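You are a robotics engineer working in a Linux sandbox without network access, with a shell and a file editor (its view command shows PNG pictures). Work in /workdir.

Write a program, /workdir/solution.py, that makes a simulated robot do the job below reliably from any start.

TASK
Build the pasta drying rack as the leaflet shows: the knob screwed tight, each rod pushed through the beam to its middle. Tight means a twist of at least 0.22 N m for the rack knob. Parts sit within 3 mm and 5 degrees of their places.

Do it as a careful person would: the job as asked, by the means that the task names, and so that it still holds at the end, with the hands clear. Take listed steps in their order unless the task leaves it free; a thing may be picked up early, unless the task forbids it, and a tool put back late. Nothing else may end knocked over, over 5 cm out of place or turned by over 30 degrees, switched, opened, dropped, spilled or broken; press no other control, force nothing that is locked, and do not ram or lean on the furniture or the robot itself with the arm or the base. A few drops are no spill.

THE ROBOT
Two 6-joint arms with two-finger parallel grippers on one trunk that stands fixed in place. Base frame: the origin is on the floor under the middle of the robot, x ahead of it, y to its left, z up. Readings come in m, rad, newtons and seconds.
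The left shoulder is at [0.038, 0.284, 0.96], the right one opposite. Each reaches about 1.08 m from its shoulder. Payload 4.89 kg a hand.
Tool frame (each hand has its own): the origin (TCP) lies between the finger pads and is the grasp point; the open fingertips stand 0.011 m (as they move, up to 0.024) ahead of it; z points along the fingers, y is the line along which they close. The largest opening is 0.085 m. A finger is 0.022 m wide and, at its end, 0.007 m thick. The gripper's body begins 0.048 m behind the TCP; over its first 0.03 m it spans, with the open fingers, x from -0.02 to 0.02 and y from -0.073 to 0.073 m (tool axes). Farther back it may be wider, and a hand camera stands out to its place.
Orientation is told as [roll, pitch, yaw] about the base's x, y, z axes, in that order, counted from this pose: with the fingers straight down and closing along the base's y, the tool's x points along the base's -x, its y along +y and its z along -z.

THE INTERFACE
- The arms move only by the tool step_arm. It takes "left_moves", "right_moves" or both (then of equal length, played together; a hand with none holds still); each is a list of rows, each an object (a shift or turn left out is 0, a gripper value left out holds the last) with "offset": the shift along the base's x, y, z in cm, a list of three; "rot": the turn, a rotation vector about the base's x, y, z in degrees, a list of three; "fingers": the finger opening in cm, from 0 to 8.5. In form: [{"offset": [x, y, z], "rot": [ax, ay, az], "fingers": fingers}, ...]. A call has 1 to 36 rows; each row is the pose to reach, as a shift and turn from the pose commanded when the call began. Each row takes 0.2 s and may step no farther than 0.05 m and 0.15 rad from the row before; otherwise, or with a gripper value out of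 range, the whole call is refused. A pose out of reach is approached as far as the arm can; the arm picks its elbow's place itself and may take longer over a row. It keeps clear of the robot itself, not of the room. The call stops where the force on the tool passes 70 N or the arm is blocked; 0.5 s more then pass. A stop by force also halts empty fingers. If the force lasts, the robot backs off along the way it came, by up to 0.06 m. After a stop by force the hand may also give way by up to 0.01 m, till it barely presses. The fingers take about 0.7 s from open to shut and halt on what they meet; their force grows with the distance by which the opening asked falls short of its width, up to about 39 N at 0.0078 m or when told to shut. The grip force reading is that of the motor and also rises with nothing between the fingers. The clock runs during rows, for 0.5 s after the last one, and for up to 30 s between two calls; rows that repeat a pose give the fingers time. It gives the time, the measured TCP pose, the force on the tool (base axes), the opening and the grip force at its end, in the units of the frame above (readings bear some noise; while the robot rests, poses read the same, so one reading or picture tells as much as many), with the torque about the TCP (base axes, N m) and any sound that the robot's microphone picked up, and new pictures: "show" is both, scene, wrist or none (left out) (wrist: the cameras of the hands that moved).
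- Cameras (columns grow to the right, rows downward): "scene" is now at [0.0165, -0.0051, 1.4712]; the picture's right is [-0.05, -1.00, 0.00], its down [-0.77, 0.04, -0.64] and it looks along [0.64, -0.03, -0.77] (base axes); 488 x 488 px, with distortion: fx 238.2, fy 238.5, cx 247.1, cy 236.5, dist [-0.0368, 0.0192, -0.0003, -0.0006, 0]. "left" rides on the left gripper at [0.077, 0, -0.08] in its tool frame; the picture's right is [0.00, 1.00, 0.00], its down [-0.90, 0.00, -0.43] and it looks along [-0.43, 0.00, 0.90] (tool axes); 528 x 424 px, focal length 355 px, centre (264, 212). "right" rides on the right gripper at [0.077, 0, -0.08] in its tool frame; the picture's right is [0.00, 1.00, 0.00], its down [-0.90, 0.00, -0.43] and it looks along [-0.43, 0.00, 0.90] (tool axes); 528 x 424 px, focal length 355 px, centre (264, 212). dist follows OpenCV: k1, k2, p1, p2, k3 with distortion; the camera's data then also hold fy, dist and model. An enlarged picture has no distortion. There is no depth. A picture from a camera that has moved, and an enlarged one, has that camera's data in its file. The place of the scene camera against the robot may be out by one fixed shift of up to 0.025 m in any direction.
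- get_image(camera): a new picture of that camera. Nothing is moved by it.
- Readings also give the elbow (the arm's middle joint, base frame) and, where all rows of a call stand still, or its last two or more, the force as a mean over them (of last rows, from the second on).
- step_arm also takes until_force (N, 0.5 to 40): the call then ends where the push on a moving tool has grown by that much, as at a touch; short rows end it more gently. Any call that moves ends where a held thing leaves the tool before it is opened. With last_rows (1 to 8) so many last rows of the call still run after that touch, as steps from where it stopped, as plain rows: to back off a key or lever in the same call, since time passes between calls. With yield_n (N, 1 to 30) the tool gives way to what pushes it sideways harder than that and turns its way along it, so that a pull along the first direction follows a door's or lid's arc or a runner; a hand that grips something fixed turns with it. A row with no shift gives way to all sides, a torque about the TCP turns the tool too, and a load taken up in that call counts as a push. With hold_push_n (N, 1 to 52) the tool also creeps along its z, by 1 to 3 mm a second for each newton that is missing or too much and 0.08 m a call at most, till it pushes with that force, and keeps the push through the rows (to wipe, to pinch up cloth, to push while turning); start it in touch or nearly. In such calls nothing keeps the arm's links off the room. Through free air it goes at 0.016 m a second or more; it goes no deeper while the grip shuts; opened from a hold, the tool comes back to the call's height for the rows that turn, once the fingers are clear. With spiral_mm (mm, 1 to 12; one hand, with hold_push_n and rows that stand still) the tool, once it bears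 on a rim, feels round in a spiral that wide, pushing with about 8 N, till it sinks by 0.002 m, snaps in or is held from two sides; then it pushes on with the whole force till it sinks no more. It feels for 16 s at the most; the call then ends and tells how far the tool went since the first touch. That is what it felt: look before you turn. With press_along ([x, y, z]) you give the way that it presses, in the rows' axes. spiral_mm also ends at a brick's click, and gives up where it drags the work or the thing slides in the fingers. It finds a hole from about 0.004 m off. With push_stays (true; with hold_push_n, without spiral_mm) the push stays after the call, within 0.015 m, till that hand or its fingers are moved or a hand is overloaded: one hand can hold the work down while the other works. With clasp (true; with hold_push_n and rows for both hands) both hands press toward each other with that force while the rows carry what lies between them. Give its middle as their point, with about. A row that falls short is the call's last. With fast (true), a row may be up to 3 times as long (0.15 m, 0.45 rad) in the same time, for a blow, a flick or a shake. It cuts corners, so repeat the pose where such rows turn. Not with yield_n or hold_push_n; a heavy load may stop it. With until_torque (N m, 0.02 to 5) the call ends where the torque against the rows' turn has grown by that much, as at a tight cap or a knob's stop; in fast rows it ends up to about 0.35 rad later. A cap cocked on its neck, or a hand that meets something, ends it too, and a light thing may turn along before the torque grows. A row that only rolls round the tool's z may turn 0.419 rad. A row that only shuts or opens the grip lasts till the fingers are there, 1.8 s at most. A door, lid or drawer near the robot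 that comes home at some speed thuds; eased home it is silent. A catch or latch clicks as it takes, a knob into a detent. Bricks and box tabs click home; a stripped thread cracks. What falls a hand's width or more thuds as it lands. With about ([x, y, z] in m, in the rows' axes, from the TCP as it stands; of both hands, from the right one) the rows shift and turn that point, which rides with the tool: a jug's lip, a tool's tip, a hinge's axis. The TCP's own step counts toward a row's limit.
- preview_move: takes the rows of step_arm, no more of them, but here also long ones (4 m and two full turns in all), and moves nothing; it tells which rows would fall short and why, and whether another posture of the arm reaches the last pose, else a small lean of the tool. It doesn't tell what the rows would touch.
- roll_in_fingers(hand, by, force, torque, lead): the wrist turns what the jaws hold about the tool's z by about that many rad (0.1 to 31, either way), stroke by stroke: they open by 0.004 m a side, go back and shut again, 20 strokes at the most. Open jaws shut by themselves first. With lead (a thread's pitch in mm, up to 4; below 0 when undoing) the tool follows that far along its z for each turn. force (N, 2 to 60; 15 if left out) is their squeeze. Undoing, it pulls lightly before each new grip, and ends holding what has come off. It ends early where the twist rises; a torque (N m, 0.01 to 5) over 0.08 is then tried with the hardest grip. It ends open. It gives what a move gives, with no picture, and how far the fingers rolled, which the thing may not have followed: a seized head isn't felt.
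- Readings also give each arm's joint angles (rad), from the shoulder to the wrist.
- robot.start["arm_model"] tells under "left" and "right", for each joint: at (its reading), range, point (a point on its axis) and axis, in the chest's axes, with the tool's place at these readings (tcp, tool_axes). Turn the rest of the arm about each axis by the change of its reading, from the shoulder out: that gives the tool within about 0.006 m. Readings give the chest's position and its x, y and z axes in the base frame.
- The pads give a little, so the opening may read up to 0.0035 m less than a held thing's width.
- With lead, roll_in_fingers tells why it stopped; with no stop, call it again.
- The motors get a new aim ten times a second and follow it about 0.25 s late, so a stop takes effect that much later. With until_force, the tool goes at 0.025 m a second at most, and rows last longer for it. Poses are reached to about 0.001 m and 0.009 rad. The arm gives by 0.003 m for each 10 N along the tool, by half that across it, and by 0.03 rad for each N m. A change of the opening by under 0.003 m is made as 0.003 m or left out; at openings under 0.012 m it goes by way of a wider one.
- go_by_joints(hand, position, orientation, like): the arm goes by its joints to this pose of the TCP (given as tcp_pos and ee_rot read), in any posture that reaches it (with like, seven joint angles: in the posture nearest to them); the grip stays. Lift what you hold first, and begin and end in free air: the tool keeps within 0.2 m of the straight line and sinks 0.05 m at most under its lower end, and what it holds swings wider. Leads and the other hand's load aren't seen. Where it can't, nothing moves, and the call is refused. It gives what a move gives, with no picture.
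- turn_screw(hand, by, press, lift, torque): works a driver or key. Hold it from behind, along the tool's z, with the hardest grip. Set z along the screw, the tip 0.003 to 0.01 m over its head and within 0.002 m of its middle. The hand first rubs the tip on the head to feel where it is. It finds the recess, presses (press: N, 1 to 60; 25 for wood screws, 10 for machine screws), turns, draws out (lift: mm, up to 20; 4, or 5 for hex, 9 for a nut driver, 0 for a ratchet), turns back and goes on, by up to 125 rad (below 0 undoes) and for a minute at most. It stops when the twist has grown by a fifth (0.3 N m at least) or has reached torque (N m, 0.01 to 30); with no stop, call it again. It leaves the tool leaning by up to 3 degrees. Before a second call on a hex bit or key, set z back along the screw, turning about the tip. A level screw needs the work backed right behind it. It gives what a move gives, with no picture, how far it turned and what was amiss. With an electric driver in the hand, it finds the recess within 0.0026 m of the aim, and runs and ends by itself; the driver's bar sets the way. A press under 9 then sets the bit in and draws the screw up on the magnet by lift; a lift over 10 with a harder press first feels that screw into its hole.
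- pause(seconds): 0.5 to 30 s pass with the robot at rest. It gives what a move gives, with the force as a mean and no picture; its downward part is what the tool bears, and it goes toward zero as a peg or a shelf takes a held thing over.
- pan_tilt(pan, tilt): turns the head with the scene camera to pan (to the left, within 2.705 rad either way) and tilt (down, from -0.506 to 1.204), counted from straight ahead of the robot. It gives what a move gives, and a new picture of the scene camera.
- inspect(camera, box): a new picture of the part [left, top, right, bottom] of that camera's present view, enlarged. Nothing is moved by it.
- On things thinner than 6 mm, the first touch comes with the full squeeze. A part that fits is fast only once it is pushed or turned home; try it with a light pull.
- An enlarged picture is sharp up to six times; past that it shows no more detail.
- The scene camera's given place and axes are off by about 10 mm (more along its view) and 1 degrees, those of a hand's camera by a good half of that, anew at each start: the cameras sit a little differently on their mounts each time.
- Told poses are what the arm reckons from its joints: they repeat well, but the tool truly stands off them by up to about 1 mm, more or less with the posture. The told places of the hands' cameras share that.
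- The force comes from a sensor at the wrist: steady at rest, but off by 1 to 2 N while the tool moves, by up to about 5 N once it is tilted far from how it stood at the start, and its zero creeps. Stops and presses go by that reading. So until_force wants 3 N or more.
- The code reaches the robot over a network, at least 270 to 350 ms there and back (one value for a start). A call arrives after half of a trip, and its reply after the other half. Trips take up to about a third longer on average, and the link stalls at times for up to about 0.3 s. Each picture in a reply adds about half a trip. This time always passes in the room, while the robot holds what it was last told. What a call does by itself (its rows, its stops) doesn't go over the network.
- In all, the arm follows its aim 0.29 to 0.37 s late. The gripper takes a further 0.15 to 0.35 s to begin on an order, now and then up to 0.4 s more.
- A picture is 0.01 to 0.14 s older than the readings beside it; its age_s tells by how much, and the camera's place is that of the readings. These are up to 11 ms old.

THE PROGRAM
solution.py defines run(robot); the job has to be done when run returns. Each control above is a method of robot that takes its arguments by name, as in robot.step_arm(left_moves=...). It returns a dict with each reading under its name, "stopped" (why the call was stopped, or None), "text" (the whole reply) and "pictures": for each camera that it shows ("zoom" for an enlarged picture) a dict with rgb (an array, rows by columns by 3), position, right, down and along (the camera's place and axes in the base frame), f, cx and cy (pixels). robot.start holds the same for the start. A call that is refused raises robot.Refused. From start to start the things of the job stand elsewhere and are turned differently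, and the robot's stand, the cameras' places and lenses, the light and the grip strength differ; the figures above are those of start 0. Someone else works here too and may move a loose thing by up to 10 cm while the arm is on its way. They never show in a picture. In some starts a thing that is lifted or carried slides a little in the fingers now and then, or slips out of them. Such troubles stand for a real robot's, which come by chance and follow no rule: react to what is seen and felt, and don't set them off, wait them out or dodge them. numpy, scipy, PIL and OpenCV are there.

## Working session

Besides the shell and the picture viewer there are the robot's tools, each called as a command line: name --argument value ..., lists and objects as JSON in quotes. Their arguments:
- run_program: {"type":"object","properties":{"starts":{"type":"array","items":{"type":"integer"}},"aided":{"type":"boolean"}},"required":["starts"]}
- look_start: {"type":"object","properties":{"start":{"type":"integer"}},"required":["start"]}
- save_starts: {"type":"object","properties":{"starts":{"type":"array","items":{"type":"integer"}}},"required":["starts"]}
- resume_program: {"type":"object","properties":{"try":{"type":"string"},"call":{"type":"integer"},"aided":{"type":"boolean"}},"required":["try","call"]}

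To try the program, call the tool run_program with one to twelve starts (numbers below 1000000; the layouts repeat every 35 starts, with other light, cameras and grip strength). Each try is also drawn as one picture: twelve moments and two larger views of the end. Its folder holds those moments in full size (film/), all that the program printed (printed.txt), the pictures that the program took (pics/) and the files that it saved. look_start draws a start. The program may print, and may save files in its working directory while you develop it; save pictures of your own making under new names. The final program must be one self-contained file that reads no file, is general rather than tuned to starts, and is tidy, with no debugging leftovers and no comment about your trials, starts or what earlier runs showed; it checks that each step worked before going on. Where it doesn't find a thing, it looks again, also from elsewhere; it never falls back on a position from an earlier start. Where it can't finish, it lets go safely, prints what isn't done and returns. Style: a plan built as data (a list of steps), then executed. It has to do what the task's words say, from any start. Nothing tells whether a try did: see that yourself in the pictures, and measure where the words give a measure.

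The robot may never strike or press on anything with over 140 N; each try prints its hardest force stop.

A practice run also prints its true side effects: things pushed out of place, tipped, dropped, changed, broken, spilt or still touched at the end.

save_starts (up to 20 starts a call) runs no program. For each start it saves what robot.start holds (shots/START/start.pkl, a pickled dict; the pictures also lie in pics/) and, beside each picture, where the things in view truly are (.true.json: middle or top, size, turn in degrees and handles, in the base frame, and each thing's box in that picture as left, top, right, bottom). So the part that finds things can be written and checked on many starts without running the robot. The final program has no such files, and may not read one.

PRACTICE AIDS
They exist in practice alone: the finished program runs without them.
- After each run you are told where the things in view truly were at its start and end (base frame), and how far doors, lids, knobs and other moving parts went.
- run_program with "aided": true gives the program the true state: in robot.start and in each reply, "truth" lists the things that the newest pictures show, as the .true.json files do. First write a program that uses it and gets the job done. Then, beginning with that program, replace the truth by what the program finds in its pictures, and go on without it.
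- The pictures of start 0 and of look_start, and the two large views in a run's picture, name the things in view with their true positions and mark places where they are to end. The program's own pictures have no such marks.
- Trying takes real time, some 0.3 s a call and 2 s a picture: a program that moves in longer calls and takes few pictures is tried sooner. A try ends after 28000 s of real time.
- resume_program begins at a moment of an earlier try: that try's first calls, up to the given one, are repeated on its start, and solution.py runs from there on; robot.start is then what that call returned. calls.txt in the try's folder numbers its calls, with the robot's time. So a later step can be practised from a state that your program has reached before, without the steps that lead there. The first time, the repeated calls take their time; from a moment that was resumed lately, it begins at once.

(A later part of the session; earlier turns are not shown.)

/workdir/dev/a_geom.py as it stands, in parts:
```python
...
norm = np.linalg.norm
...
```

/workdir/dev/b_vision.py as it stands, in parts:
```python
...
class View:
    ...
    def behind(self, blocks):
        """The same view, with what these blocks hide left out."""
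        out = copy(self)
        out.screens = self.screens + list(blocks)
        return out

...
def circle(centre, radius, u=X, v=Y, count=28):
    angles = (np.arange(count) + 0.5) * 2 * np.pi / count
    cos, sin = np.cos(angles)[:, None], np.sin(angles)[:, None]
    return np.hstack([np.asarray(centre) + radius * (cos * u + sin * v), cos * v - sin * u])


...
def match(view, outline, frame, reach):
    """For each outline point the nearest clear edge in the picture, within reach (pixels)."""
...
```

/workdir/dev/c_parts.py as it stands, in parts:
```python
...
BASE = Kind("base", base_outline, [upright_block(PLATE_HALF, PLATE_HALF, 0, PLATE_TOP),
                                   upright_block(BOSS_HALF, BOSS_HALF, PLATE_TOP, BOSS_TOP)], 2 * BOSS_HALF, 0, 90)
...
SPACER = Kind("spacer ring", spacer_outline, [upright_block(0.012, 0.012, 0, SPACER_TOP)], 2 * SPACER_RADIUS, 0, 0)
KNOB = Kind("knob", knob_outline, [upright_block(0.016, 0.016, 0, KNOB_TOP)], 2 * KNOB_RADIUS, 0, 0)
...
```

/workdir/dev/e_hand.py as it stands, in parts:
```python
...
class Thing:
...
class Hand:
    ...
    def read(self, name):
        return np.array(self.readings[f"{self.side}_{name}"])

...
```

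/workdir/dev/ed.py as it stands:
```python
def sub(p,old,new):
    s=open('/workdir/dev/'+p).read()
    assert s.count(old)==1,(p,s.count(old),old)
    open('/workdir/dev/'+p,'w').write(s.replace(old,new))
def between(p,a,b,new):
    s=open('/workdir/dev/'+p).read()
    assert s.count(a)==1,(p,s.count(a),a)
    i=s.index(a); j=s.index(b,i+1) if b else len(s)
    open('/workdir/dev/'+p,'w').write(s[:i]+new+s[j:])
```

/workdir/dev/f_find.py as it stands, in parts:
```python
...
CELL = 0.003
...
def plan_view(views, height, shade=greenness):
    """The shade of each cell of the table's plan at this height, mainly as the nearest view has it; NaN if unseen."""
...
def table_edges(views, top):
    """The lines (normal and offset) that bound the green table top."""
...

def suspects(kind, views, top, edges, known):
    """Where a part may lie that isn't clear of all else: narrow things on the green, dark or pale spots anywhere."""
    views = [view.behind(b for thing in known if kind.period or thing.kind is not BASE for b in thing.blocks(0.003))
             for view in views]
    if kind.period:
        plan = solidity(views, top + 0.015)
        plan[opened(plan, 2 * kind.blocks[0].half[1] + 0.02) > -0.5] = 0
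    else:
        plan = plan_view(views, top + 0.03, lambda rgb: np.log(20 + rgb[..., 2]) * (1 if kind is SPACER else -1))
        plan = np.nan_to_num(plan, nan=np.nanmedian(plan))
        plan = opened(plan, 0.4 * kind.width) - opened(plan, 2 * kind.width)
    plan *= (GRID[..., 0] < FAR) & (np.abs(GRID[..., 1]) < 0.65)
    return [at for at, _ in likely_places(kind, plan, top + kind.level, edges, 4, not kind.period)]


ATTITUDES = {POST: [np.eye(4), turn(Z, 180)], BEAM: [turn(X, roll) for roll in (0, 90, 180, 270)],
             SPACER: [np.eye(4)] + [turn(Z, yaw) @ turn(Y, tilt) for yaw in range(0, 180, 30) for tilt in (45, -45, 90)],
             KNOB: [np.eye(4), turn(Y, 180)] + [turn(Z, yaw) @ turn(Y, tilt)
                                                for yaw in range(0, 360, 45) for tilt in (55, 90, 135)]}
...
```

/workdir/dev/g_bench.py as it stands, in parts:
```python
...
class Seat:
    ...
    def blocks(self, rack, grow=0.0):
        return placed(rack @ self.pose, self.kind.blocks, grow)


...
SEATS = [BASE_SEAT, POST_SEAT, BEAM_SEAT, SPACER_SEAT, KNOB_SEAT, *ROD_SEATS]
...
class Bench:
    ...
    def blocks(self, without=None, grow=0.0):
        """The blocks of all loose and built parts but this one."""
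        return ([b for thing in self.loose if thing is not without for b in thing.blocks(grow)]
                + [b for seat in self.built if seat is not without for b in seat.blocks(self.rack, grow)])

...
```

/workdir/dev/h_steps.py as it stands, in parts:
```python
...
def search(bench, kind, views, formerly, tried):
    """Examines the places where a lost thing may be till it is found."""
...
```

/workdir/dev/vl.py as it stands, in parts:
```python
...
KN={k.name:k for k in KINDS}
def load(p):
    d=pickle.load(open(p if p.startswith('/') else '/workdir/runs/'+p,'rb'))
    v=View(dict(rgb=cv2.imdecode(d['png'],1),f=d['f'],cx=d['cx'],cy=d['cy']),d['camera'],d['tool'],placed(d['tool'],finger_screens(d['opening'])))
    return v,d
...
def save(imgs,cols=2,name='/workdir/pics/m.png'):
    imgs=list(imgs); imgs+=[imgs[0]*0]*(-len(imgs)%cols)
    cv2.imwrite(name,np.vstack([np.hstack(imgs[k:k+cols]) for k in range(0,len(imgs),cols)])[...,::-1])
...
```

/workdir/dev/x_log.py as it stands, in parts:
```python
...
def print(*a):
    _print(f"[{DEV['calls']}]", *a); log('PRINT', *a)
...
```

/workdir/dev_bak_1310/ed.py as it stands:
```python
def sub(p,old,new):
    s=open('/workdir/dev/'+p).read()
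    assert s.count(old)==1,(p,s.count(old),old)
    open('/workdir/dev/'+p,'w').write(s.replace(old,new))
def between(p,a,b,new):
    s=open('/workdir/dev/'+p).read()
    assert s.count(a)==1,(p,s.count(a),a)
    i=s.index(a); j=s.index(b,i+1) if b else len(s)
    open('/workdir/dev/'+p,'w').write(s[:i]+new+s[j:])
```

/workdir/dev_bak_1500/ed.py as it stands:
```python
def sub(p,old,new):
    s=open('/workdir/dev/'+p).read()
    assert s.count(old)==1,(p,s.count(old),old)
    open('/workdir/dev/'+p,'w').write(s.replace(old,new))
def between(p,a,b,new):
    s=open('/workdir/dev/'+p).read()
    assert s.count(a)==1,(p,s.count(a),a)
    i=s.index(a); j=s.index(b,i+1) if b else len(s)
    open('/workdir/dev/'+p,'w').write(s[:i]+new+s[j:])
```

```bash
cd /workdir/dev; export OMP_NUM_THREADS=1 OPENBLAS_NUM_THREADS=1
sed -n '60,135p' /workdir/runs/030_start6/log.txt | cut -c1-170; ls /workdir/runs/030_start6/v*.pkl | wc -l; grep -l suspects t_*.py; cat x_log.py | head -120
```

```text
[44] TRUE spacer ring [0.679, 0.361, 0.753] -148.0 90
[45]     step_arm left_moves=1 t 112.4 at [0.6896 0.3426 0.7611] F [-2.7  0.5  0.2] M [ 0.   -0.13 -0.15] o 0.04 0.1 
[45] TRUE spacer ring [0.681, 0.362, 0.753] -150.0 90
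[46]     step_arm left_moves=4 t 114.1 at [0.7161 0.2969 0.79  ] F [-2.7  0.7 -0.7] M [ 0.05 -0.08 -0.15] o 0.04 0.0 
[47]     step_arm left_moves=20 t 119.1 at [0.4989 0.5495 1.098 ] F [-0.3 -0.1  0.2] M [ 0.   -0.02  0.  ] o 0.0852 0.0 
[48]     step_arm right_moves=14 t 123.0 at [ 0.7605 -0.3299  1.1389] F [-0.5  0.  -0.3] M [ 0.02 -0.06 -0.03] o 0.0852 0.0 
[50]     step_arm right_moves=14 t 127.3 at [ 0.5003 -0.5503  1.1004] F [ 0.2  0.3 -0.5] M [-0.05  0.03 -0.02] o 0.0852 0.1 
[51]     step_arm left_moves=14 t 131.1 at [0.7586 0.3301 1.1383] F [0.1 0.5 0.4] M [-0.08  0.02  0.01] o 0.0852 0.0 
[53]     step_arm left_moves=12 t 134.9 at [0.7194 0.0314 1.14  ] F [0.  0.  0.1] M [0. 0. 0.] o 0.0852 0.0 
[54] stock top 0.7384 missing ['spacer ring'] base [ 0.849 -0.059  0.738] 48; rod rest [ 0.955 -0.355  0.738] 110; beam [0.776 0.201 0.738] -1; post [0.67  0.133 0.75 ] 4
[55]     step_arm left_moves=16 t 140.6 at [0.6799 0.3609 0.8628] F [ 0.4 -0.2  0.4] M [0.04 0.04 0.01] o 0.0852 0.1 
[57]     step_arm left_moves=7 t 143.5 at [0.7408 0.3615 0.8471] F [-1.8  1.   0.6] M [-0.17 -0.28  0.07] o 0.0852 0.0 
[58]   examine f058_007_examine_spacer at [0.681 0.36  0.743] 0 -> ('mid', array([0.6812, 0.361 , 0.7516]), 'x', array([-0.05,  0.  , -1.  ]), 'z', array([-0.52,  0.85,  
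[58] PRINT ring at [0.684 0.357 0.752] [-0.52  0.85  0.03]
[58] take spacer ring left cost 2.7 opening 0.04 spin mm [0. 0. 0.] deg [0. 0. 0.] goal mm [710.  360.  738.4] deg [0. 0. 0.]
[59]     step_arm left_moves=26 t 155.9 at [0.6352 0.4386 0.8005] F [-2.6 -0.2 -3.8] M [-0.48 -0.43  0.33] o 0.0852 0.0 
[60]     step_arm left_moves=2 t 157.2 at [0.6353 0.4384 0.8006] F [-2.8 -0.4 -3.1] M [-0.4  -0.4   0.36] o 0.0852 0.0 
[61]   fit f061_008_locate_moved S 0.71 W 0.71 111 moved mm [-0.2  0.3  0.1] deg [ 0.   0.  -0.9] at [0.6837 0.3569 0.7517] 178.6
[62]     step_arm left_moves=3 t 160.3 at [0.6554 0.4063 0.7769] F [-3.4 -0.6 -3.4] M [-0.43 -0.47  0.42] o 0.0404 0.1 
[63]     step_arm left_moves=4 until_force=6 t 163.0 at [0.6708 0.3801 0.7615] F [-2.9  0.  -3. ] M [-0.51 -0.47  0.36] o 0.0408 0.1 stopped in row 4 (left hand): the for
[64]     step_arm left_moves=1 t 164.2 at [0.6706 0.3813 0.7617] F [-2.8 -0.3 -3.4] M [-0.48 -0.42  0.33] o 0.0404 0.0 
[65]     step_arm left_moves=1 t 165.7 at [0.6706 0.3814 0.762 ] F [-2.5 -0.3 -3. ] M [-0.51 -0.49  0.37] o 0.0244 21.9 
[66]     step_arm left_moves=6 t 167.9 at [0.6697 0.3817 0.8217] F [-3.4 -0.6 -4.3] M [-0.51 -0.51  0.41] o 0.0244 21.5 
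[66] TRUE spacer ring [0.68, 0.363, 0.813] -149.0 90
[67]   fit f067_010_regard_spacer S 0.87 W 0.86 86 moved mm [ 0.8  0.2 -1.2] deg [ 1.3  1.5 -0. ]
[68]     step_arm left_moves=26 t 175.0 at [0.7172 0.3615 0.8403] F [-0.3 -0.5 -0.9] M [ 0.08 -0.06  0.08] o 0.0244 22.6 
[68] TRUE spacer ring [0.728, 0.36, 0.819] 30.0 171
[69]     step_arm left_moves=4 t 176.8 at [0.7013 0.3599 0.8159] F [ 0.2 -1.1 -1.7] M [ 0.17 -0.06  0.12] o 0.0244 21.8 
[69] TRUE spacer ring [0.711, 0.361, 0.794] 26.0 179
[70]   fit f070_012_regard_spacer S 0.93 W 0.93 86 moved mm [-0.2  0.   0.2] deg [-0.  -0.1  0. ]
[71]     step_arm left_moves=2 until_force=6 t 179.8 at [0.7003 0.3603 0.7767] F [-0.4 -0.4 -0.8] M [ 0.07 -0.07  0.06] o 0.0244 21.6 
[71] TRUE spacer ring [0.71, 0.361, 0.755] 26.0 180
[72]     step_arm left_moves=12 until_force=4 t 182.4 at [0.7005 0.3606 0.7661] F [-0.5 -0.5 -0.3] M [ 0.08 -0.08  0.08] o 0.0244 22.4 stopped in row 9 (left hand): the f
[72] TRUE spacer ring [0.71, 0.361, 0.745] 26.0 180
[73]     step_arm left_moves=1 t 183.9 at [0.7005 0.3606 0.7662] F [-0.3 -0.6 -0.9] M [ 0.09 -0.07  0.07] o 0.0396 0.0 
[74]     step_arm left_moves=3 t 185.5 at [0.6716 0.3594 0.8181] F [ 0.1 -0.6 -1.4] M [ 0.1  -0.06  0.07] o 0.0396 0.0 
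[75]     step_arm left_moves=16 t 189.6 at [0.4994 0.5515 1.1   ] F [ 0.6 -0.1 -0.2] M [0.02 0.1  0.  ] o 0.0852 0.2 
[76]     step_arm right_moves=14 t 193.4 at [ 0.7608 -0.3293  1.1394] F [-0.4  0.4 -0.2] M [-0.06 -0.05 -0.03] o 0.0852 0.1 
[78]     step_arm right_moves=14 t 197.6 at [ 0.5    -0.5501  1.1003] F [ 0.6  0.2 -0.1] M [-0.03  0.11 -0.03] o 0.0852 0.1 
[79]     step_arm left_moves=14 t 201.4 at [0.7589 0.3302 1.1399] F [-0.1 -0.1  0.1] M [ 0.    0.01 -0.01] o 0.0852 0.0 
[81]     step_arm left_moves=12 t 205.3 at [0.719  0.0316 1.1399] F [ 0.4 -0.3  0. ] M [0.04 0.07 0.  ] o 0.0852 0.1 
[82] stock top 0.7384 missing [] base [ 0.849 -0.059  0.738] 48; rod rest [ 0.955 -0.355  0.738] 110; beam [0.776 0.201 0.738] -1; post [0.67  0.133 0.75 ] 4; rod [ 0.904
[82] PRINT    flat after 1
[82] take spacer ring left cost 2.2 opening 0.04 spin mm [0. 0. 0.] deg [0. 0. 0.] goal mm [707.8 363.9 750.4] deg [ 46.7  80.9 -46.7]
[83]     step_arm left_moves=19 t 211.6 at [0.6639 0.3611 0.8348] F [ 0.2 -0.9 -1.9] M [ 0.14 -0.07  0.1 ] o 0.0852 0.1 
[84]   fit f084_013_locate_moved S 0.90 W 0.85 112 moved mm [-0.3 -0.2  1.7] deg [0. 0. 0.] at [0.7097 0.3598 0.7401] 0.0
[85]     step_arm left_moves=3 t 214.3 at [0.6845 0.3606 0.7962] F [-0.4 -0.8 -0.9] M [ 0.11 -0.08  0.08] o 0.0404 0.1 
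[86]     step_arm left_moves=4 until_force=6 t 217.0 at [0.7013 0.3608 0.7654] F [-0.5 -1.1 -1.1] M [ 0.15 -0.1   0.1 ] o 0.0404 0.0 
[87]     step_arm left_moves=1 t 218.5 at [0.7012 0.3608 0.766 ] F [-0.1 -1.1  1. ] M [ 0.12 -0.11  0.06] o 0.0244 22.0 
[88]     step_arm left_moves=7 t 220.9 at [0.7011 0.3608 0.8253] F [-0.3 -0.7 -1.5] M [ 0.1  -0.1   0.07] o 0.0244 22.0 
[88] TRUE spacer ring [0.71, 0.361, 0.804] 27.0 180
[89]   fit f089_015_regard_spacer S 0.94 W 0.93 86 moved mm [0.2 0.  0. ] deg [ 0.3  0.3 -0. ]
[90]     step_arm left_moves=23 t 227.2 at [0.7218 0.3419 0.8084] F [-2.8  0.1 -0.3] M [ 0.06 -0.12 -0.2 ] o 0.0244 21.9 
[90] TRUE spacer ring [0.712, 0.36, 0.8] 33.0 88
[91]   fit f091_017_regard_spacer S 0.86 W 0.82 86 moved mm [-0.7 -0.  -1. ] deg [-0.4  1.9  0.1]
[92]     step_arm left_moves=2 until_force=6 t 230.5 at [0.7186 0.3437 0.7705] F [-2.4  0.   0.1] M [ 0.01 -0.14 -0.16] o 0.0244 21.8 
[92] TRUE spacer ring [0.708, 0.362, 0.761] 29.0 90
[93]     step_arm left_moves=12 until_force=4 t 232.8 at [0.7188 0.3436 0.7614] F [-2.6 -0.1  0.7] M [ 0.01 -0.13 -0.14] o 0.0244 21.7 stopped in row 7 (left hand): the f
[93] TRUE spacer ring [0.709, 0.361, 0.752] 29.0 90
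[94]     step_arm left_moves=1 t 234.2 at [0.7188 0.3436 0.7614] F [-2.5  0.1  0.1] M [ 0.01 -0.14 -0.15] o 0.0404 0.1 
[95]     step_arm left_moves=4 t 235.9 at [0.7444 0.2988 0.7913] F [-2.3  1.  -0.4] M [ 0.   -0.08 -0.1 ] o 0.0404 0.0 
[96]     step_arm left_moves=21 t 241.1 at [0.4997 0.5503 1.098 ] F [ 0.2  0.  -0.2] M [-0.01  0.04  0.  ] o 0.0852 0.1 
[97]     step_arm right_moves=14 t 244.9 at [ 0.7604 -0.3297  1.1396] F [-0.3  0.   0. ] M [-0.01 -0.02 -0.02] o 0.0852 0.1 
[99]     step_arm right_moves=14 t 249.1 at [ 0.5001 -0.5497  1.1003] F [-0.2  0.4 -0.1] M [-0.05 -0.01 -0.03] o 0.0852 0.1 
[100]     step_arm left_moves=14 t 252.9 at [0.759  0.3298 1.1378] F [-0.5 -0.2  0.2] M [ 0.   -0.06  0.01] o 0.0852 0.0 
[102]     step_arm left_moves=12 t 256.8 at [0.7194 0.0307 1.1393] F [-0.1  0.  -0.1] M [ 0.   -0.01  0.  ] o 0.0852 0.0 
[103] stock top 0.7384 missing ['spacer ring'] base [ 0.849 -0.059  0.738] 48; rod rest [ 0.955 -0.355  0.738] 110; beam [0.776 0.201 0.738] -1; post [0.67  0.133 0.75 ] 
[104]     step_arm left_moves=16 t 262.4 at [0.7068 0.3648 0.8627] F [-0.1 -0.6  0.3] M [ 0.09 -0.01  0.01] o 0.0852 0.1 
[106]     step_arm left_moves=7 t 265.3 at [0.7665 0.365  0.8466] F [-1.3  0.5 -0.2] M [-0.1  -0.14  0.04] o 0.0852 0.0 
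[107]   examine f107_018_examine_spacer at [0.708 0.364 0.743] -60 -> None
[108]     step_arm left_moves=18 t 275.1 at [0.4996 0.5505 1.0996] F [-0.4 -0.2 -0.5] M [ 0.04 -0.05 -0.01] o 0.0852 0.1 
[109]     step_arm right_moves=23 t 280.7 at [ 0.7808 -0.0977  0.8476] F [-0.4  0.5  0.5] M [-0.05 -0.01 -0.08] o 0.0852 0.1 
[111]     step_arm right_moves=7 t 283.6 at [ 0.8375 -0.0784  0.8624] F [-0.2  0.  -0.5] M [ 0.01 -0.01 -0.02] o 0.0852 0.0 
[112]   examine f112_019_examine_spacer at [ 0.837 -0.078  0.743] 0 -> None
[113]     step_arm right_moves=8 t 290.7 at [ 0.7686 -0.0839  0.8466] F [-0.5  0.9  0. ] M [-0.08 -0.03 -0.1 ] o 0.0852 0.1 
[115]     step_arm right_moves=7 t 293.6 at [ 0.8255 -0.0629  0.8632] F [-0.2  0.   0. ] M [ 0.   -0.01 -0.03] o 0.0852 0.1 
65
t_d4.py


# ---- dev harness
import pickle, time, os
np.set_printoptions(precision=4, suppress=True, linewidth=200)
DEV = dict(calls=0, pics=0, truth={}, rods=[], bench=None)
KINDS_ = KINDS
def log(*a):
    with open('log.txt', 'a') as f: _print(f"[{DEV['calls']}]", *a, file=f)
def P6(T):
    return 'mm %s deg %s' % (np.round(T[:3, 3] * 1000, 1), np.round(np.degrees(rotvec(T)), 1))
_print = print
def print(*a):
    _print(f"[{DEV['calls']}]", *a); log('PRINT', *a)
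_call = Hand.call
def call(self, control, **kw):
    r = _call(self, control, **kw)
    DEV['calls'] += 1
    if control not in ('get_image', 'inspect'):
        opts = ' '.join(f"{k[:11]}={len(v) if 'moves' in k else v}" for k, v in kw.items())
        extra = [l for l in r['text'].split('\n') if not l.startswith(('left_', 'right_', 'clock', 'chest', 'head', 'truth', 'left joints', 'right joints', 'stopped'))]
        log('   ', control, opts, 't', r.get('clock'), 'at', self.read('tcp_pos'), 'F', self.read('mean force') if control == 'pause' else self.read('wrist_force'), 'M', self.read('torque'), 'o', self.read('opening'), self.read('grip_force'), (r['stopped'] or '')[:110], *extra)
    for t in r.get('truth') or []:
        now = (np.array(t['centre']), t['yaw'], t['tilt'])
        olds = DEV['truth'].setdefault(t['name'], [])
        if not any(norm(o[0] - now[0]) < 0.0015 and abs(wrap(o[1] - now[1])) < 3 and abs(o[2] - now[2]) < 2 for o in olds):
            log('TRUE', t['name'], t['centre'], t['yaw'], t['tilt'])
            DEV['truth'][t['name']] = (olds if t['name'] == 'drying rod' else []) + [now]
    DEV['last'] = r.get('truth')
    return r
Hand.call = call
def draw(view, outline, frame, img, col, scale):
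    for p in visible_outline(view, outline, frame)[1]:
        cv2.circle(img, tuple(int(k) for k in np.round(((p + 0.5) * scale - 0.5) * 8)), 6, col, -1, cv2.LINE_AA, 3)
_track = track
def track(outline, views, guess, freedom, reach, moves, carriers=None):
    import sys
    f = _track(outline, views, guess, freedom, reach, moves, carriers)
    v = views[-1]; c = carriers[-1] if carriers else np.eye(4)
    img = cv2.resize(v.rgb.clip(0, 255).astype(np.uint8), None, fx=1.5, fy=1.5, interpolation=cv2.INTER_CUBIC)
    draw(v, outline, c @ guess, img, (0, 255, 255), 1.5); draw(v, outline, c @ f.pose, img, (255, 0, 255), 1.5)
    DEV['pics'] += 1
    who = sys._getframe(1)
    if who.f_code.co_name in ('sought', '<genexpr>', '<listcomp>'): return f
    what = outline.__name__[:-8]
    name = f"f{DEV['calls']:03d}_{DEV['pics']:03d}_{who.f_code.co_name}_{what[:6].strip()}"
    cv2.imwrite(name + '.jpg', img[..., ::-1])
    log('  fit', name, 'S %.2f W %.2f' % (f.support, f.weakest), f.count, 'moved', P6(inv(guess) @ f.pose), '' if carriers else 'at %s %.1f' % (np.round(f.pose[:3, 3], 4), heading(f.pose[:, 0])))
    return f
_find_grip = find_grip
def find_grip(kind, grip, views):
    f = _find_grip(kind, grip, views); v = views[-1]
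    img = cv2.resize(v.rgb.clip(0, 255).astype(np.uint8), None, fx=1.5, fy=1.5, interpolation=cv2.INTER_CUBIC)
    draw(v, kind.outline, v.tool @ grip, img, (0, 255, 255), 1.5); draw(v, kind.outline, v.tool @ f.pose @ grip, img, (255, 0, 255), 1.5)
    DEV['pics'] += 1
    name = f"f{DEV['calls']:03d}_{DEV['pics']:03d}_regard_{kind.name[:6].strip()}"
    cv2.imwrite(name + '.jpg', img[..., ::-1])
    log('  fit', name, 'S %.2f W %.2f' % (f.support, f.weakest), f.count, 'moved', P6(inv(PINCH) @ f.pose @ PINCH))
    return f
_look = Hand.look
def look(self, points=None):
    v = _look(self, points)
    b = DEV['bench']
    pickle.dump(dict(png=cv2.imencode('.png', v.rgb.astype(np.uint8))[1], f=v.f, cx=v.centre[0] + 0.5, cy=v.centre[1] + 0.5, camera=v.camera, tool=v.tool, opening=self.opening,
                     side=self.side, grip=self.grip, held=self.held and self.held.name, truth=DEV['last'], rack=b.rack, top=b.top, built=[SEATS.index(s) for s in b.built],
                     loose=[(t.kind.name, t.pose) for t in b.loose]), open(f"v{DEV['calls']:03d}.pkl", 'wb'))
    return v
Hand.look = look
_find_mount = find_mount
def find_mount(shots):
    m, s = _find_mount(shots); log('mount S %.2f' % s, P6(inv(NOMINAL_MOUNT) @ m)); return m, s
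_attempt = attempt
def attempt(robot, bench, step):
    DEV['bench'] = bench
    if DEV.get('skip'):
        DEV['skip'] -= 1
        return True
    log('STEP', step.title, 't', bench.hands['left'].readings['clock'])
    KN = lambda k: k and k.name
    pickle.dump(dict(step=step.title, top=bench.top, edges=bench.edges, back=bench.back, rack=bench.rack, built=[SEATS.index(s) for s in bench.built],
                     loose=[(t.kind.name, t.pose) for t in bench.loose], readings={k: v for k, v in bench.hands['left'].readings.items() if k not in ('pictures', 'truth')},
                     hands={s: dict(lens=h.lens and {k: (v.shape if k == 'rgb' else v) for k, v in h.lens.items()}, mount=h.mount, offset=h.offset, aim=h.aim, held=KN(h.held),
                                    grip=h.grip, home=h.home, way_out=h.way_out, steadying=h.steadying) for s, h in bench.hands.items()}), open(f"ck{DEV['calls']:03d}.pkl", 'wb'))
    return _attempt(robot, bench, step)
_stock = Bench.take_stock
def take_stock(self, views):
    m = _stock(self, views)
    log('stock', 'top %.4f' % self.top, 'missing', [k.name for k in KINDS_ if self.lacking(k)], *['%s %s %d;' % (t.kind.name, np.round(t.pose[:3, 3], 3), heading(t.pose[:, 0])) for t in self.loose]); return m
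Bench.take_stock = take_stock
_take = take
def take(bench, pick):
    log('take', pick.thing.kind.name, pick.side, 'cost %.1f' % pick.cost, 'opening', pick.grasp.opening, 'spin', P6(pick.spin), 'goal', pick.goal is not None and P6(pick.goal))
    return _take(bench, pick)
_let_go = Hand.let_go
def let_go(self, opening):
    b = DEV['bench']
    if self.held and b.built and b.built[-1].kind is self.held: log('let go', self.held.name, P6(inv(b.place(b.built[-1])) @ self.tool @ self.grip))
    return _let_go(self, opening)
Hand.let_go = let_go
_Bench = Bench
def restore(robot):
    import zlib, base64
    st = pickle.loads(zlib.decompress(base64.b64decode(STATE)))
    K = {k.name: k for k in (BASE, REST, BEAM, POST, ROD, KNOB, SPACER)}
    class R: start = {**st['readings'], **robot.start}
    b = _Bench(R)
    b.top, b.edges, b.back, b.rack = (st[k] for k in ('top', 'edges', 'back', 'rack'))
    b.built, b.loose = [SEATS[k] for k in st['built']], [Thing(K[n], p) for n, p in st['loose']]
    for s, h in b.hands.items():
        h.__dict__.update(st['hands'][s], robot=robot)
        h.held = K.get(h.held)
        if h.lens: h.lens['rgb'] = np.zeros(h.lens['rgb'], np.uint8)
    DEV['bench'] = b
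    return b, [s.title for s in PLAN].index(st['step'])
_run = run
def run(robot):
    global Bench
    if 'STATE' in globals():
        b, k = restore(robot)
        if 'experiment' in globals() and experiment(robot, b) is False: return
```

```bash
cd /workdir/dev; export OMP_NUM_THREADS=1 OPENBLAS_NUM_THREADS=1
cat > t_sus.py <<'E'
from vl import *
import re
imgs=[]
for run,k in (('030_start6',103),('030_start1',0),('030_start7',0)):
    L=open(f'/workdir/runs/{run}/log.txt').read().split('\n')
    k=k or [int(re.match(r'\[(\d+)',l)[1]) for l in L if "stock" in l and "missing ['spacer" in l][0]
    vs=sorted(int(re.findall(r'v(\d+)',p)[-1]) for p in glob.glob(f'/workdir/runs/{run}/v*.pkl'))
    three=[load(f'{run}/v{n:03d}.pkl') for n in [n for n in vs if n<=k][-3:]]
    d=load(f'{run}/v{[n for n in vs if n>k][0]:03d}.pkl')[1]
    known=[Thing(KN[n],p) for n,p in d['loose']]; views=[v for v,_ in three]; top=d['top']
    edges=table_edges(views,top)
    S=suspects(SPACER,views,top,edges,known); print(run,k,[s[:2,3] for s in S])
    vv=[view.behind(b for thing in known if thing.kind is not BASE for b in thing.blocks(0.003)) for view in views]
    rgb=np.dstack([plan_view(vv,top+0.03,lambda c:c[...,i].copy()) for i in range(3)])
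    im=np.nan_to_num(rgb).clip(0,255).astype(np.uint8)
    im=cv2.resize(im,None,fx=2.6,fy=2.6,interpolation=cv2.INTER_NEAREST)
    for s in S: cv2.circle(im,(int((s[1,3]+0.75)/CELL*2.6),int((s[0,3]-0.45)/CELL*2.6)),14,(255,0,255),1)
    imgs.append(im[::-1,::-1][40:560])
save(imgs,1)
E
python t_sus.py
```

```text
030_start6 103 [array([ 0.837, -0.078]), array([ 0.825, -0.063]), array([ 0.837, -0.042]), array([ 0.975, -0.249])]
030_start1 54 [array([ 0.888, -0.147]), array([ 0.918, -0.147]), array([ 0.885, -0.114]), array([ 0.828, -0.222])]
030_start7 52 [array([ 0.837, -0.099]), array([ 0.852, -0.135]), array([ 0.834, -0.12 ]), array([ 0.882, -0.117])]
```

View /workdir/pics/m.png

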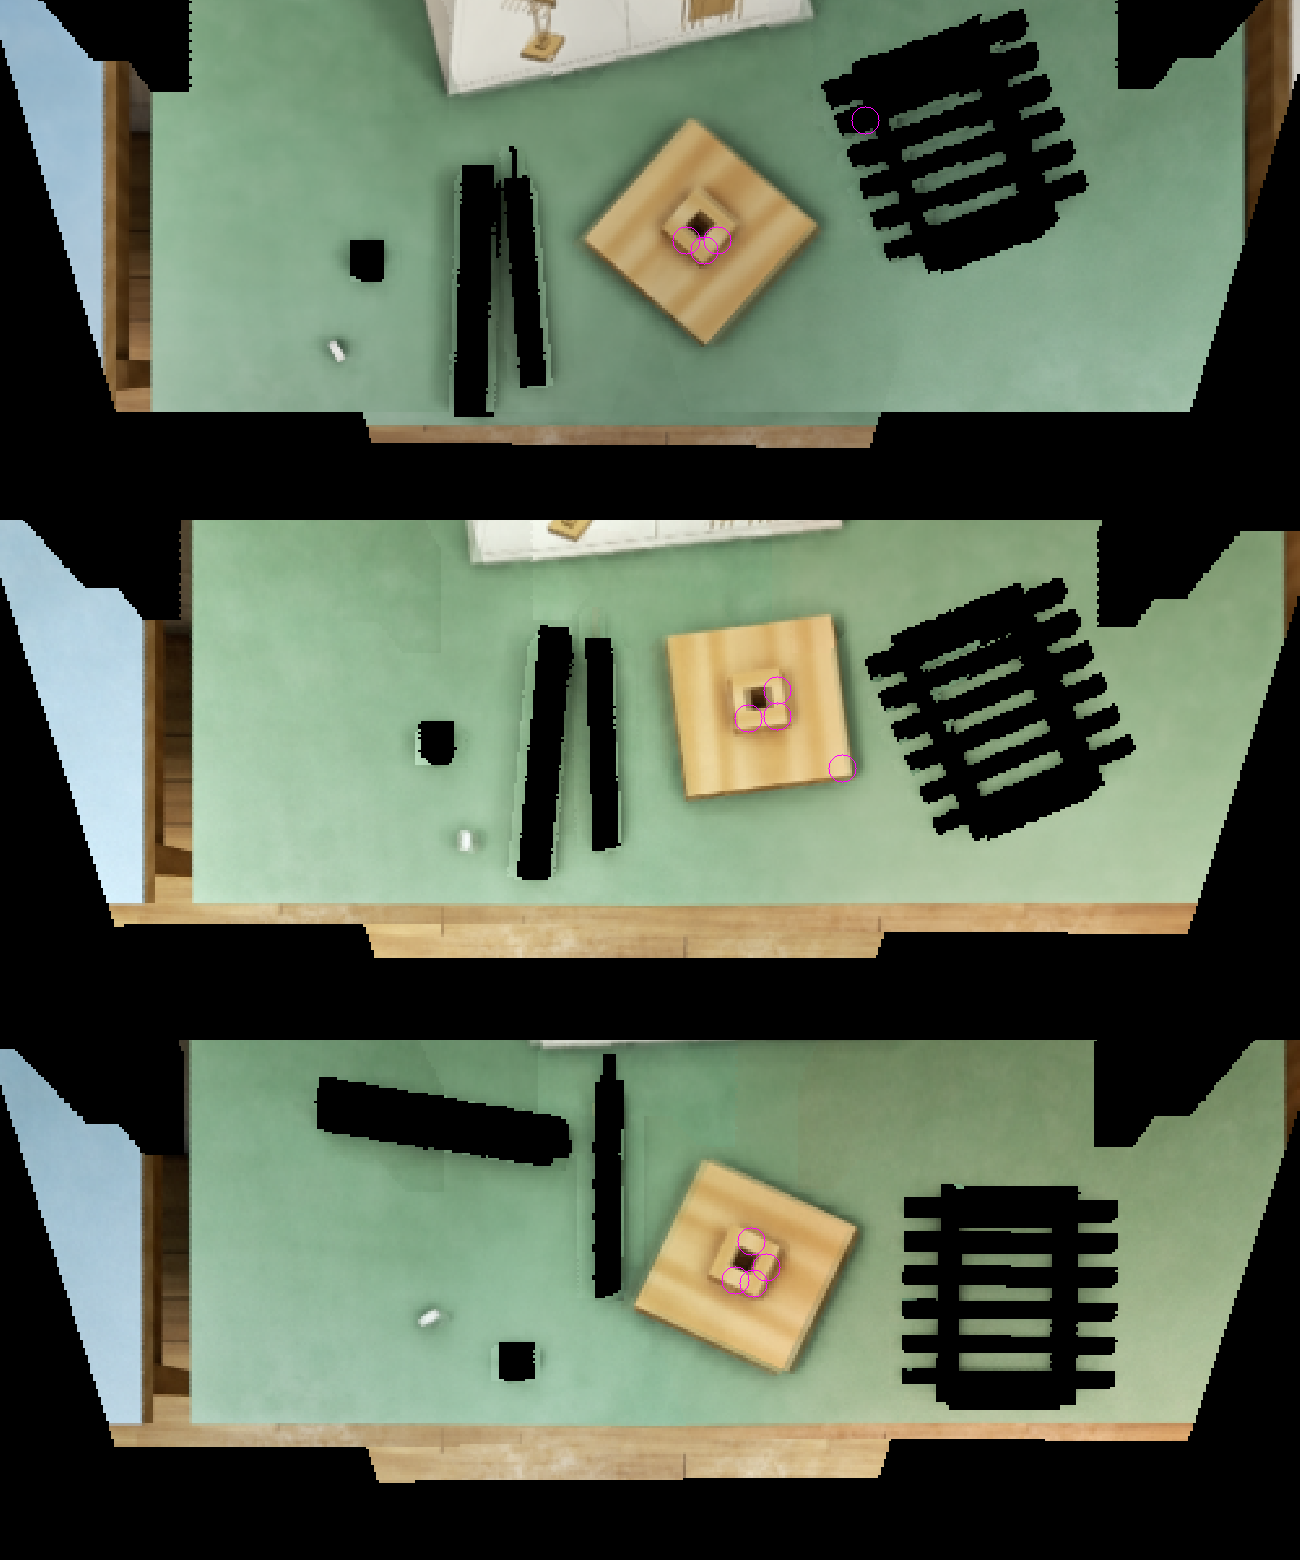

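```bash
cd /workdir/dev; export OMP_NUM_THREADS=1 OPENBLAS_NUM_THREADS=1; nproc
cat > t_sus2.py <<'E'
from vl import *
import re, inspect
from multiprocessing import Pool
src=open('/workdir/dev/f_find.py').read()
a=src.index('def suspects'); b=src.index('ATTITUDES =')
old=src[a:b]
def variant(repl):
    g=dict(G); exec(old.replace("plan = np.nan_to_num(plan, nan=np.nanmedian(plan))",repl),g); return g['suspects']
V=[variant("plan = np.nan_to_num(plan, nan=np.nanmedian(plan))"),variant("plan = np.fmax(plan, np.nanmedian(plan))"),variant("plan = np.fmax(plan, np.nanmedian(plan) - 0.1)")]
cases=[]
for f in sorted(glob.glob('/workdir/runs/0[123]*/log.txt')):
    run=f.split('/')[-2]; L=open(f).read().split('\n')
    vs=sorted(int(re.findall(r'v(\d+)',p)[-1]) for p in glob.glob(f'/workdir/runs/{run}/v*.pkl'))
    for i,l in enumerate(L):
        m=re.match(r'\[(\d+)\] stock top \S+ missing \[(.*?)\]',l)
        if not m: continue
        for kind in (SPACER,KNOB):
            if kind.name not in m[2]: continue
            # truth: the next successful examine of this kind before any take
            t=None
            for q in L[i+1:]:
                if '] take ' in q: break
                mm=re.search(r'examine_%s\S* at .*?\(\'mid\', array\(\[(.*?)\]'%kind.name[:4],q)
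                if mm: t=np.array(mm[1].split(','),float); break
            if t is None and run=='030_start1': t=np.array([.744,.209,.75])
            if t is None and run=='030_start6': t=np.array([.709,.36,.75])
            if t is not None and len([n for n in vs if n<=int(m[1])])>=3 and [n for n in vs if n>int(m[1])]: cases.append((run,int(m[1]),kind.name,t,vs))
def one(c):
    run,k,name,t,vs=c; kind=KN[name]
    try:
        views=[load(f'{run}/v{n:03d}.pkl')[0] for n in [n for n in vs if n<=k][-3:]]
        d=load(f'{run}/v{[n for n in vs if n>k][0]:03d}.pkl')[1]
        known=[Thing(KN[n],p) for n,p in d['loose']]+[Thing(SEATS[i].kind,d['rack']@SEATS[i].pose) for i in d['built']]
        edges=table_edges(views,d['top'])
        r=[next((j for j,s in enumerate(v(kind,views,d['top'],edges,known)) if norm(s[:2,3]-t[:2])<0.021),'-') for v in V]
    except Exception as e: r=repr(e)
    return run,k,name,t,r
for r in Pool(4).map(one,cases): print(*r)
E
python t_sus2.py
```

```text
1
025_start12 134 spacer ring [0.844 0.18  0.743] [0, 0, 0]
025_start12 180 knob [0.754 0.093 0.788] [0, 0, 0]
025_start12 214 knob [0.754 0.093 0.788] ['-', '-', 2]
025_start12 236 knob [0.754 0.093 0.788] [0, 0, 0]
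025_start12 269 knob [0.754 0.093 0.788] ['-', '-', 1]
025_start12 291 knob [0.754 0.093 0.788] [0, 0, 0]
025_start12 328 knob [0.71  0.27  0.757] [0, 0, 0]
025_start12 376 knob [0.736 0.35  0.752] [0, 0, 0]
025_start3 74 knob [0.772 0.282 0.753] [0, 1, 0]
025_start3 99 knob [0.739 0.27  0.756] [1, 1, 1]
026_start2 190 spacer ring [0.877 0.165 0.764] [0, 0, 0]
026_start2 217 spacer ring [0.877 0.165 0.764] [0, 0, 0]
026_start2 244 spacer ring [0.877 0.165 0.764] [0, 0, 0]
026_start2 267 spacer ring [0.877 0.165 0.764] [0, 0, 0]
026_start2 294 spacer ring [0.877 0.165 0.764] [0, 0, 0]
026_start2 318 spacer ring [0.877 0.165 0.764] [0, 0, 0]
026_start2 345 spacer ring [0.877 0.165 0.764] [0, 0, 0]
026_start4 212 knob [0.894 0.2   0.753] [0, 0, 0]
026_start4 241 knob [0.709 0.359 0.757] [0, 0, 0]
026_start5 63 knob [0.823 0.198 0.756] [1, 1, 1]
026_start5 90 knob [0.8   0.243 0.755] [0, 0, 0]
026_start5 205 spacer ring [0.702 0.348 0.743] [0, 0, 0]
026_start9 208 knob [0.763 0.332 0.753] [0, 0, 0]
027_start70 72 knob [0.857 0.143 0.753] [1, 1, 1]
027_start85 141 spacer ring [0.764 0.274 0.744] [0, 0, 0]
027_start86 141 spacer ring [1.041 0.397 0.744] ['-', '-', '-']
030_start1 54 spacer ring [0.744 0.209 0.75 ] ['-', 0, 0]
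030_start1 98 spacer ring [0.744 0.209 0.75 ] ['-', 1, 3]
030_start1 111 spacer ring [0.744 0.209 0.75 ] ['-', 0, 0]
030_start1 145 spacer ring [0.744 0.209 0.75 ] ['-', 1, '-']
030_start1 160 spacer ring [0.744 0.209 0.75 ] ['-', 0, 0]
030_start1 196 spacer ring [0.744 0.209 0.75 ] ['-', 0, 1]
030_start4 81 spacer ring [0.741 0.177 0.753] ['-', 0, 0]
030_start4 106 spacer ring [0.735 0.175 0.744] ['-', 0, 0]
030_start6 54 spacer ring [0.681 0.361 0.752] ['-', 0, 0]
030_start6 103 spacer ring [0.709 0.36  0.75 ] ['-', 0, 0]
030_start6 134 spacer ring [0.709 0.36  0.75 ] ['-', '-', '-']
030_start6 155 spacer ring [0.709 0.36  0.75 ] ['-', 0, 0]
030_start6 187 spacer ring [0.709 0.36  0.75 ] ['-', '-', '-']
030_start7 52 spacer ring [0.795 0.25  0.752] ['-', 0, 0]
030_start7 100 spacer ring [0.768 0.271 0.752] ['-', 0, 1]
030_start7 125 spacer ring [0.768 0.299 0.744] [2, 0, 0]
```

```bash
cd /workdir/dev; cat > /tmp/e1.py <<'E'
import sys; sys.path.insert(0,'/workdir/dev')
from ed import *
sub('f_find.py',"plan = np.nan_to_num(plan, nan=np.nanmedian(plan))","plan = np.fmax(plan, np.nanmedian(plan))")
sub('f_find.py',"for yaw in range(0, 180, 30) for tilt in (45, -45, 90)],","\n                                    for yaw in range(0, 180, 30) for tilt in (45, -45, 90)],")
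E
python /tmp/e1.py; sed -i 's/ *$//' f_find.py; grep -n "^ATTITUDES" -A5 f_find.py
cd /workdir/runs; for d in 02[0-9]_start*; do n=$(grep -c "slipped" $d/printed.txt 2>/dev/null); [ "$n" != 0 ] && echo "$d: $(grep -E 'slipped|Not done|is built' $d/printed.txt | cut -c1-90 | tr '\n' '|')"; done; head -5 029_start26/calls.txt; wc -l 029_start26/calls.txt
```

```text
149:ATTITUDES = {POST: [np.eye(4), turn(Z, 180)], BEAM: [turn(X, roll) for roll in (0, 90, 180, 270)],
150-             SPACER: [np.eye(4)] + [turn(Z, yaw) @ turn(Y, tilt)
151-                                    for yaw in range(0, 180, 30) for tilt in (45, -45, 90)],
152-             KNOB: [np.eye(4), turn(Y, 180)] + [turn(Z, yaw) @ turn(Y, tilt)
153-                                                for yaw in range(0, 360, 45) for tilt in (55, 90, 135)]}
154-
020_start1: [94] set the base on the site: the base slipped out of the fingers|[311] Not done: push the first inner rod to its middle; push the second inner rod to its m|
020_start4: [129] lay the beam on the post: the beam slipped out of the fingers|[252] Not done: lay the beam on the post; put the spacer ring on the stud; screw the knob |
020_start8: [701] push the second inner rod to its middle: the rod slipped out of the fingers|[707] Not done: push the second inner rod to its middle; push the first middle rod to its |
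021_start1: [109] stand the post in the socket: the post slipped out of the fingers|[590] The rack is built.|
021_start5: [67] set the base on the site: the base slipped out of the fingers|[673] The rack is built.|
021_start7: [38] clear the site: the post slipped out of the fingers|
024_start39: [63] clear the site: the spacer ring slipped out of the fingers|[457] The rack is built.|
024_start46: [75] stand the post in the socket: the post slipped out of the fingers|[378] The rack is built.|
024_start47: [41] clear the site: the beam slipped out of the fingers|[152] Not done: stand the post in the socket; lay the beam on the post; put the spacer rin|
024_start50: [70] stand the post in the socket: the post slipped out of the fingers|[455] The rack is built.|
024_start54: [69] set the base on the site: the base slipped out of the fingers|[242] push the second inner rod to its middle: the rod slipped out of the fingers|[465] Not done: push the second outer rod to its middle; check all rods; take the hands aw|
025_start0: [38] clear the site: the beam slipped out of the fingers|[104] set the base on the site: the base slipped out of the fingers|[269] push the second inner rod to its middle: the rod slipped out of the fingers|[327] The rack is built.|
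025_start12: [126] put the spacer ring on the stud: the spacer ring slipped out of the fingers|[172] screw the knob on: the knob slipped out of the fingers|[449] push the first inner rod to its middle: the rod slipped out of the fingers|[526] The rack is built.|
025_start2: [42] clear the site: the beam slipped out of the fingers|
025_start3: [66] clear the site: the knob slipped out of the fingers|[157] set the base on the site: the base slipped out of the fingers|[259] The rack is built.|
025_start7: [41] clear the site: the post slipped out of the fingers|
025_start9: [38] clear the site: the beam slipped out of the fingers|
026_start10: [51] clear the site: the post slipped out of the fingers|[421] Not done: stand the post in the socket; lay the beam on the post; put the spacer rin|
026_start2: [42] clear the site: the beam slipped out of the fingers|[89] clear the site: the post slipped out of the fingers|[182] put the spacer ring on the stud: the spacer ring slipped out of the fingers|[361] Not done: put the spacer ring on the stud; screw the knob on; take the hands away|
026_start4: [86] clear the site: the post slipped out of the fingers|[121] set the base on the site: the base slipped out of the fingers|[204] screw the knob on: the knob slipped out of the fingers|[296] The rack is built.|
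026_start5: [55] clear the site: the knob slipped out of the fingers|[197] put the spacer ring on the stud: the spacer ring slipped out of the fingers|[300] push the first inner rod to its middle: the rod slipped out of the fingers|[617] Not done: push the first inner rod to its middle; take the hands away|
026_start7: [41] clear the site: the post slipped out of the fingers|[141] lay the beam on the post: the beam slipped out of the fingers|[200] lay the beam on the post: the beam slipped out of the fingers|[382] push the first middle rod to its middle: the rod slipped out of the fingers|[460] The rack is built.|
026_start9: [35] clear the site: the beam slipped out of the fingers|[70] clear the site: the beam slipped out of the fingers|[200] screw the knob on: the knob slipped out of the fingers|[303] push the second inner rod to its middle: the rod slipped out of the fingers|[895] Not done: push the second inner rod to its middle; take the hands away|
027_start71: [39] clear the site: the beam slipped out of the fingers|[452] The rack is built.|
027_start84: [305] push the first outer rod to its middle: the rod slipped out of the fingers|[413] The rack is built.|
027_start85: [56] set the base on the site: the base slipped out of the fingers|[133] put the spacer ring on the stud: the spacer ring slipped out of the fingers|[415] The rack is built.|
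027_start86: [132] put the spacer ring on the stud: the spacer ring slipped out of the fingers|[430] The rack is built.|
029_start25: lay the beam on the post: the beam slipped out of the fingers|put the spacer ring on the stud: the spacer ring slipped out of the fingers|The rack is built.|
029_start26: set the base on the site: the base slipped out of the fingers|push the second outer rod to its middle: the rod slipped out of the fingers|Not done: push the second outer rod to its middle; check all rods; square the beam to the |
029_start27: put the spacer ring on the stud: the spacer ring slipped out of the fingers|Not done: put the spacer ring on the stud; screw the knob on; tighten the knob; push the f|
029_start28: stand the post in the socket: the post slipped out of the fingers|push the first outer rod to its middle: the rod slipped out of the fingers|The rack is built.|
029_start31: lay the beam on the post: the beam slipped out of the fingers|The rack is built.|
1 3.1 s step_arm
2 7.1 s step_arm
3 9.9 s step_arm
4 10.2 s get_image
5 13.2 s step_arm
424 029_start26/calls.txt
```

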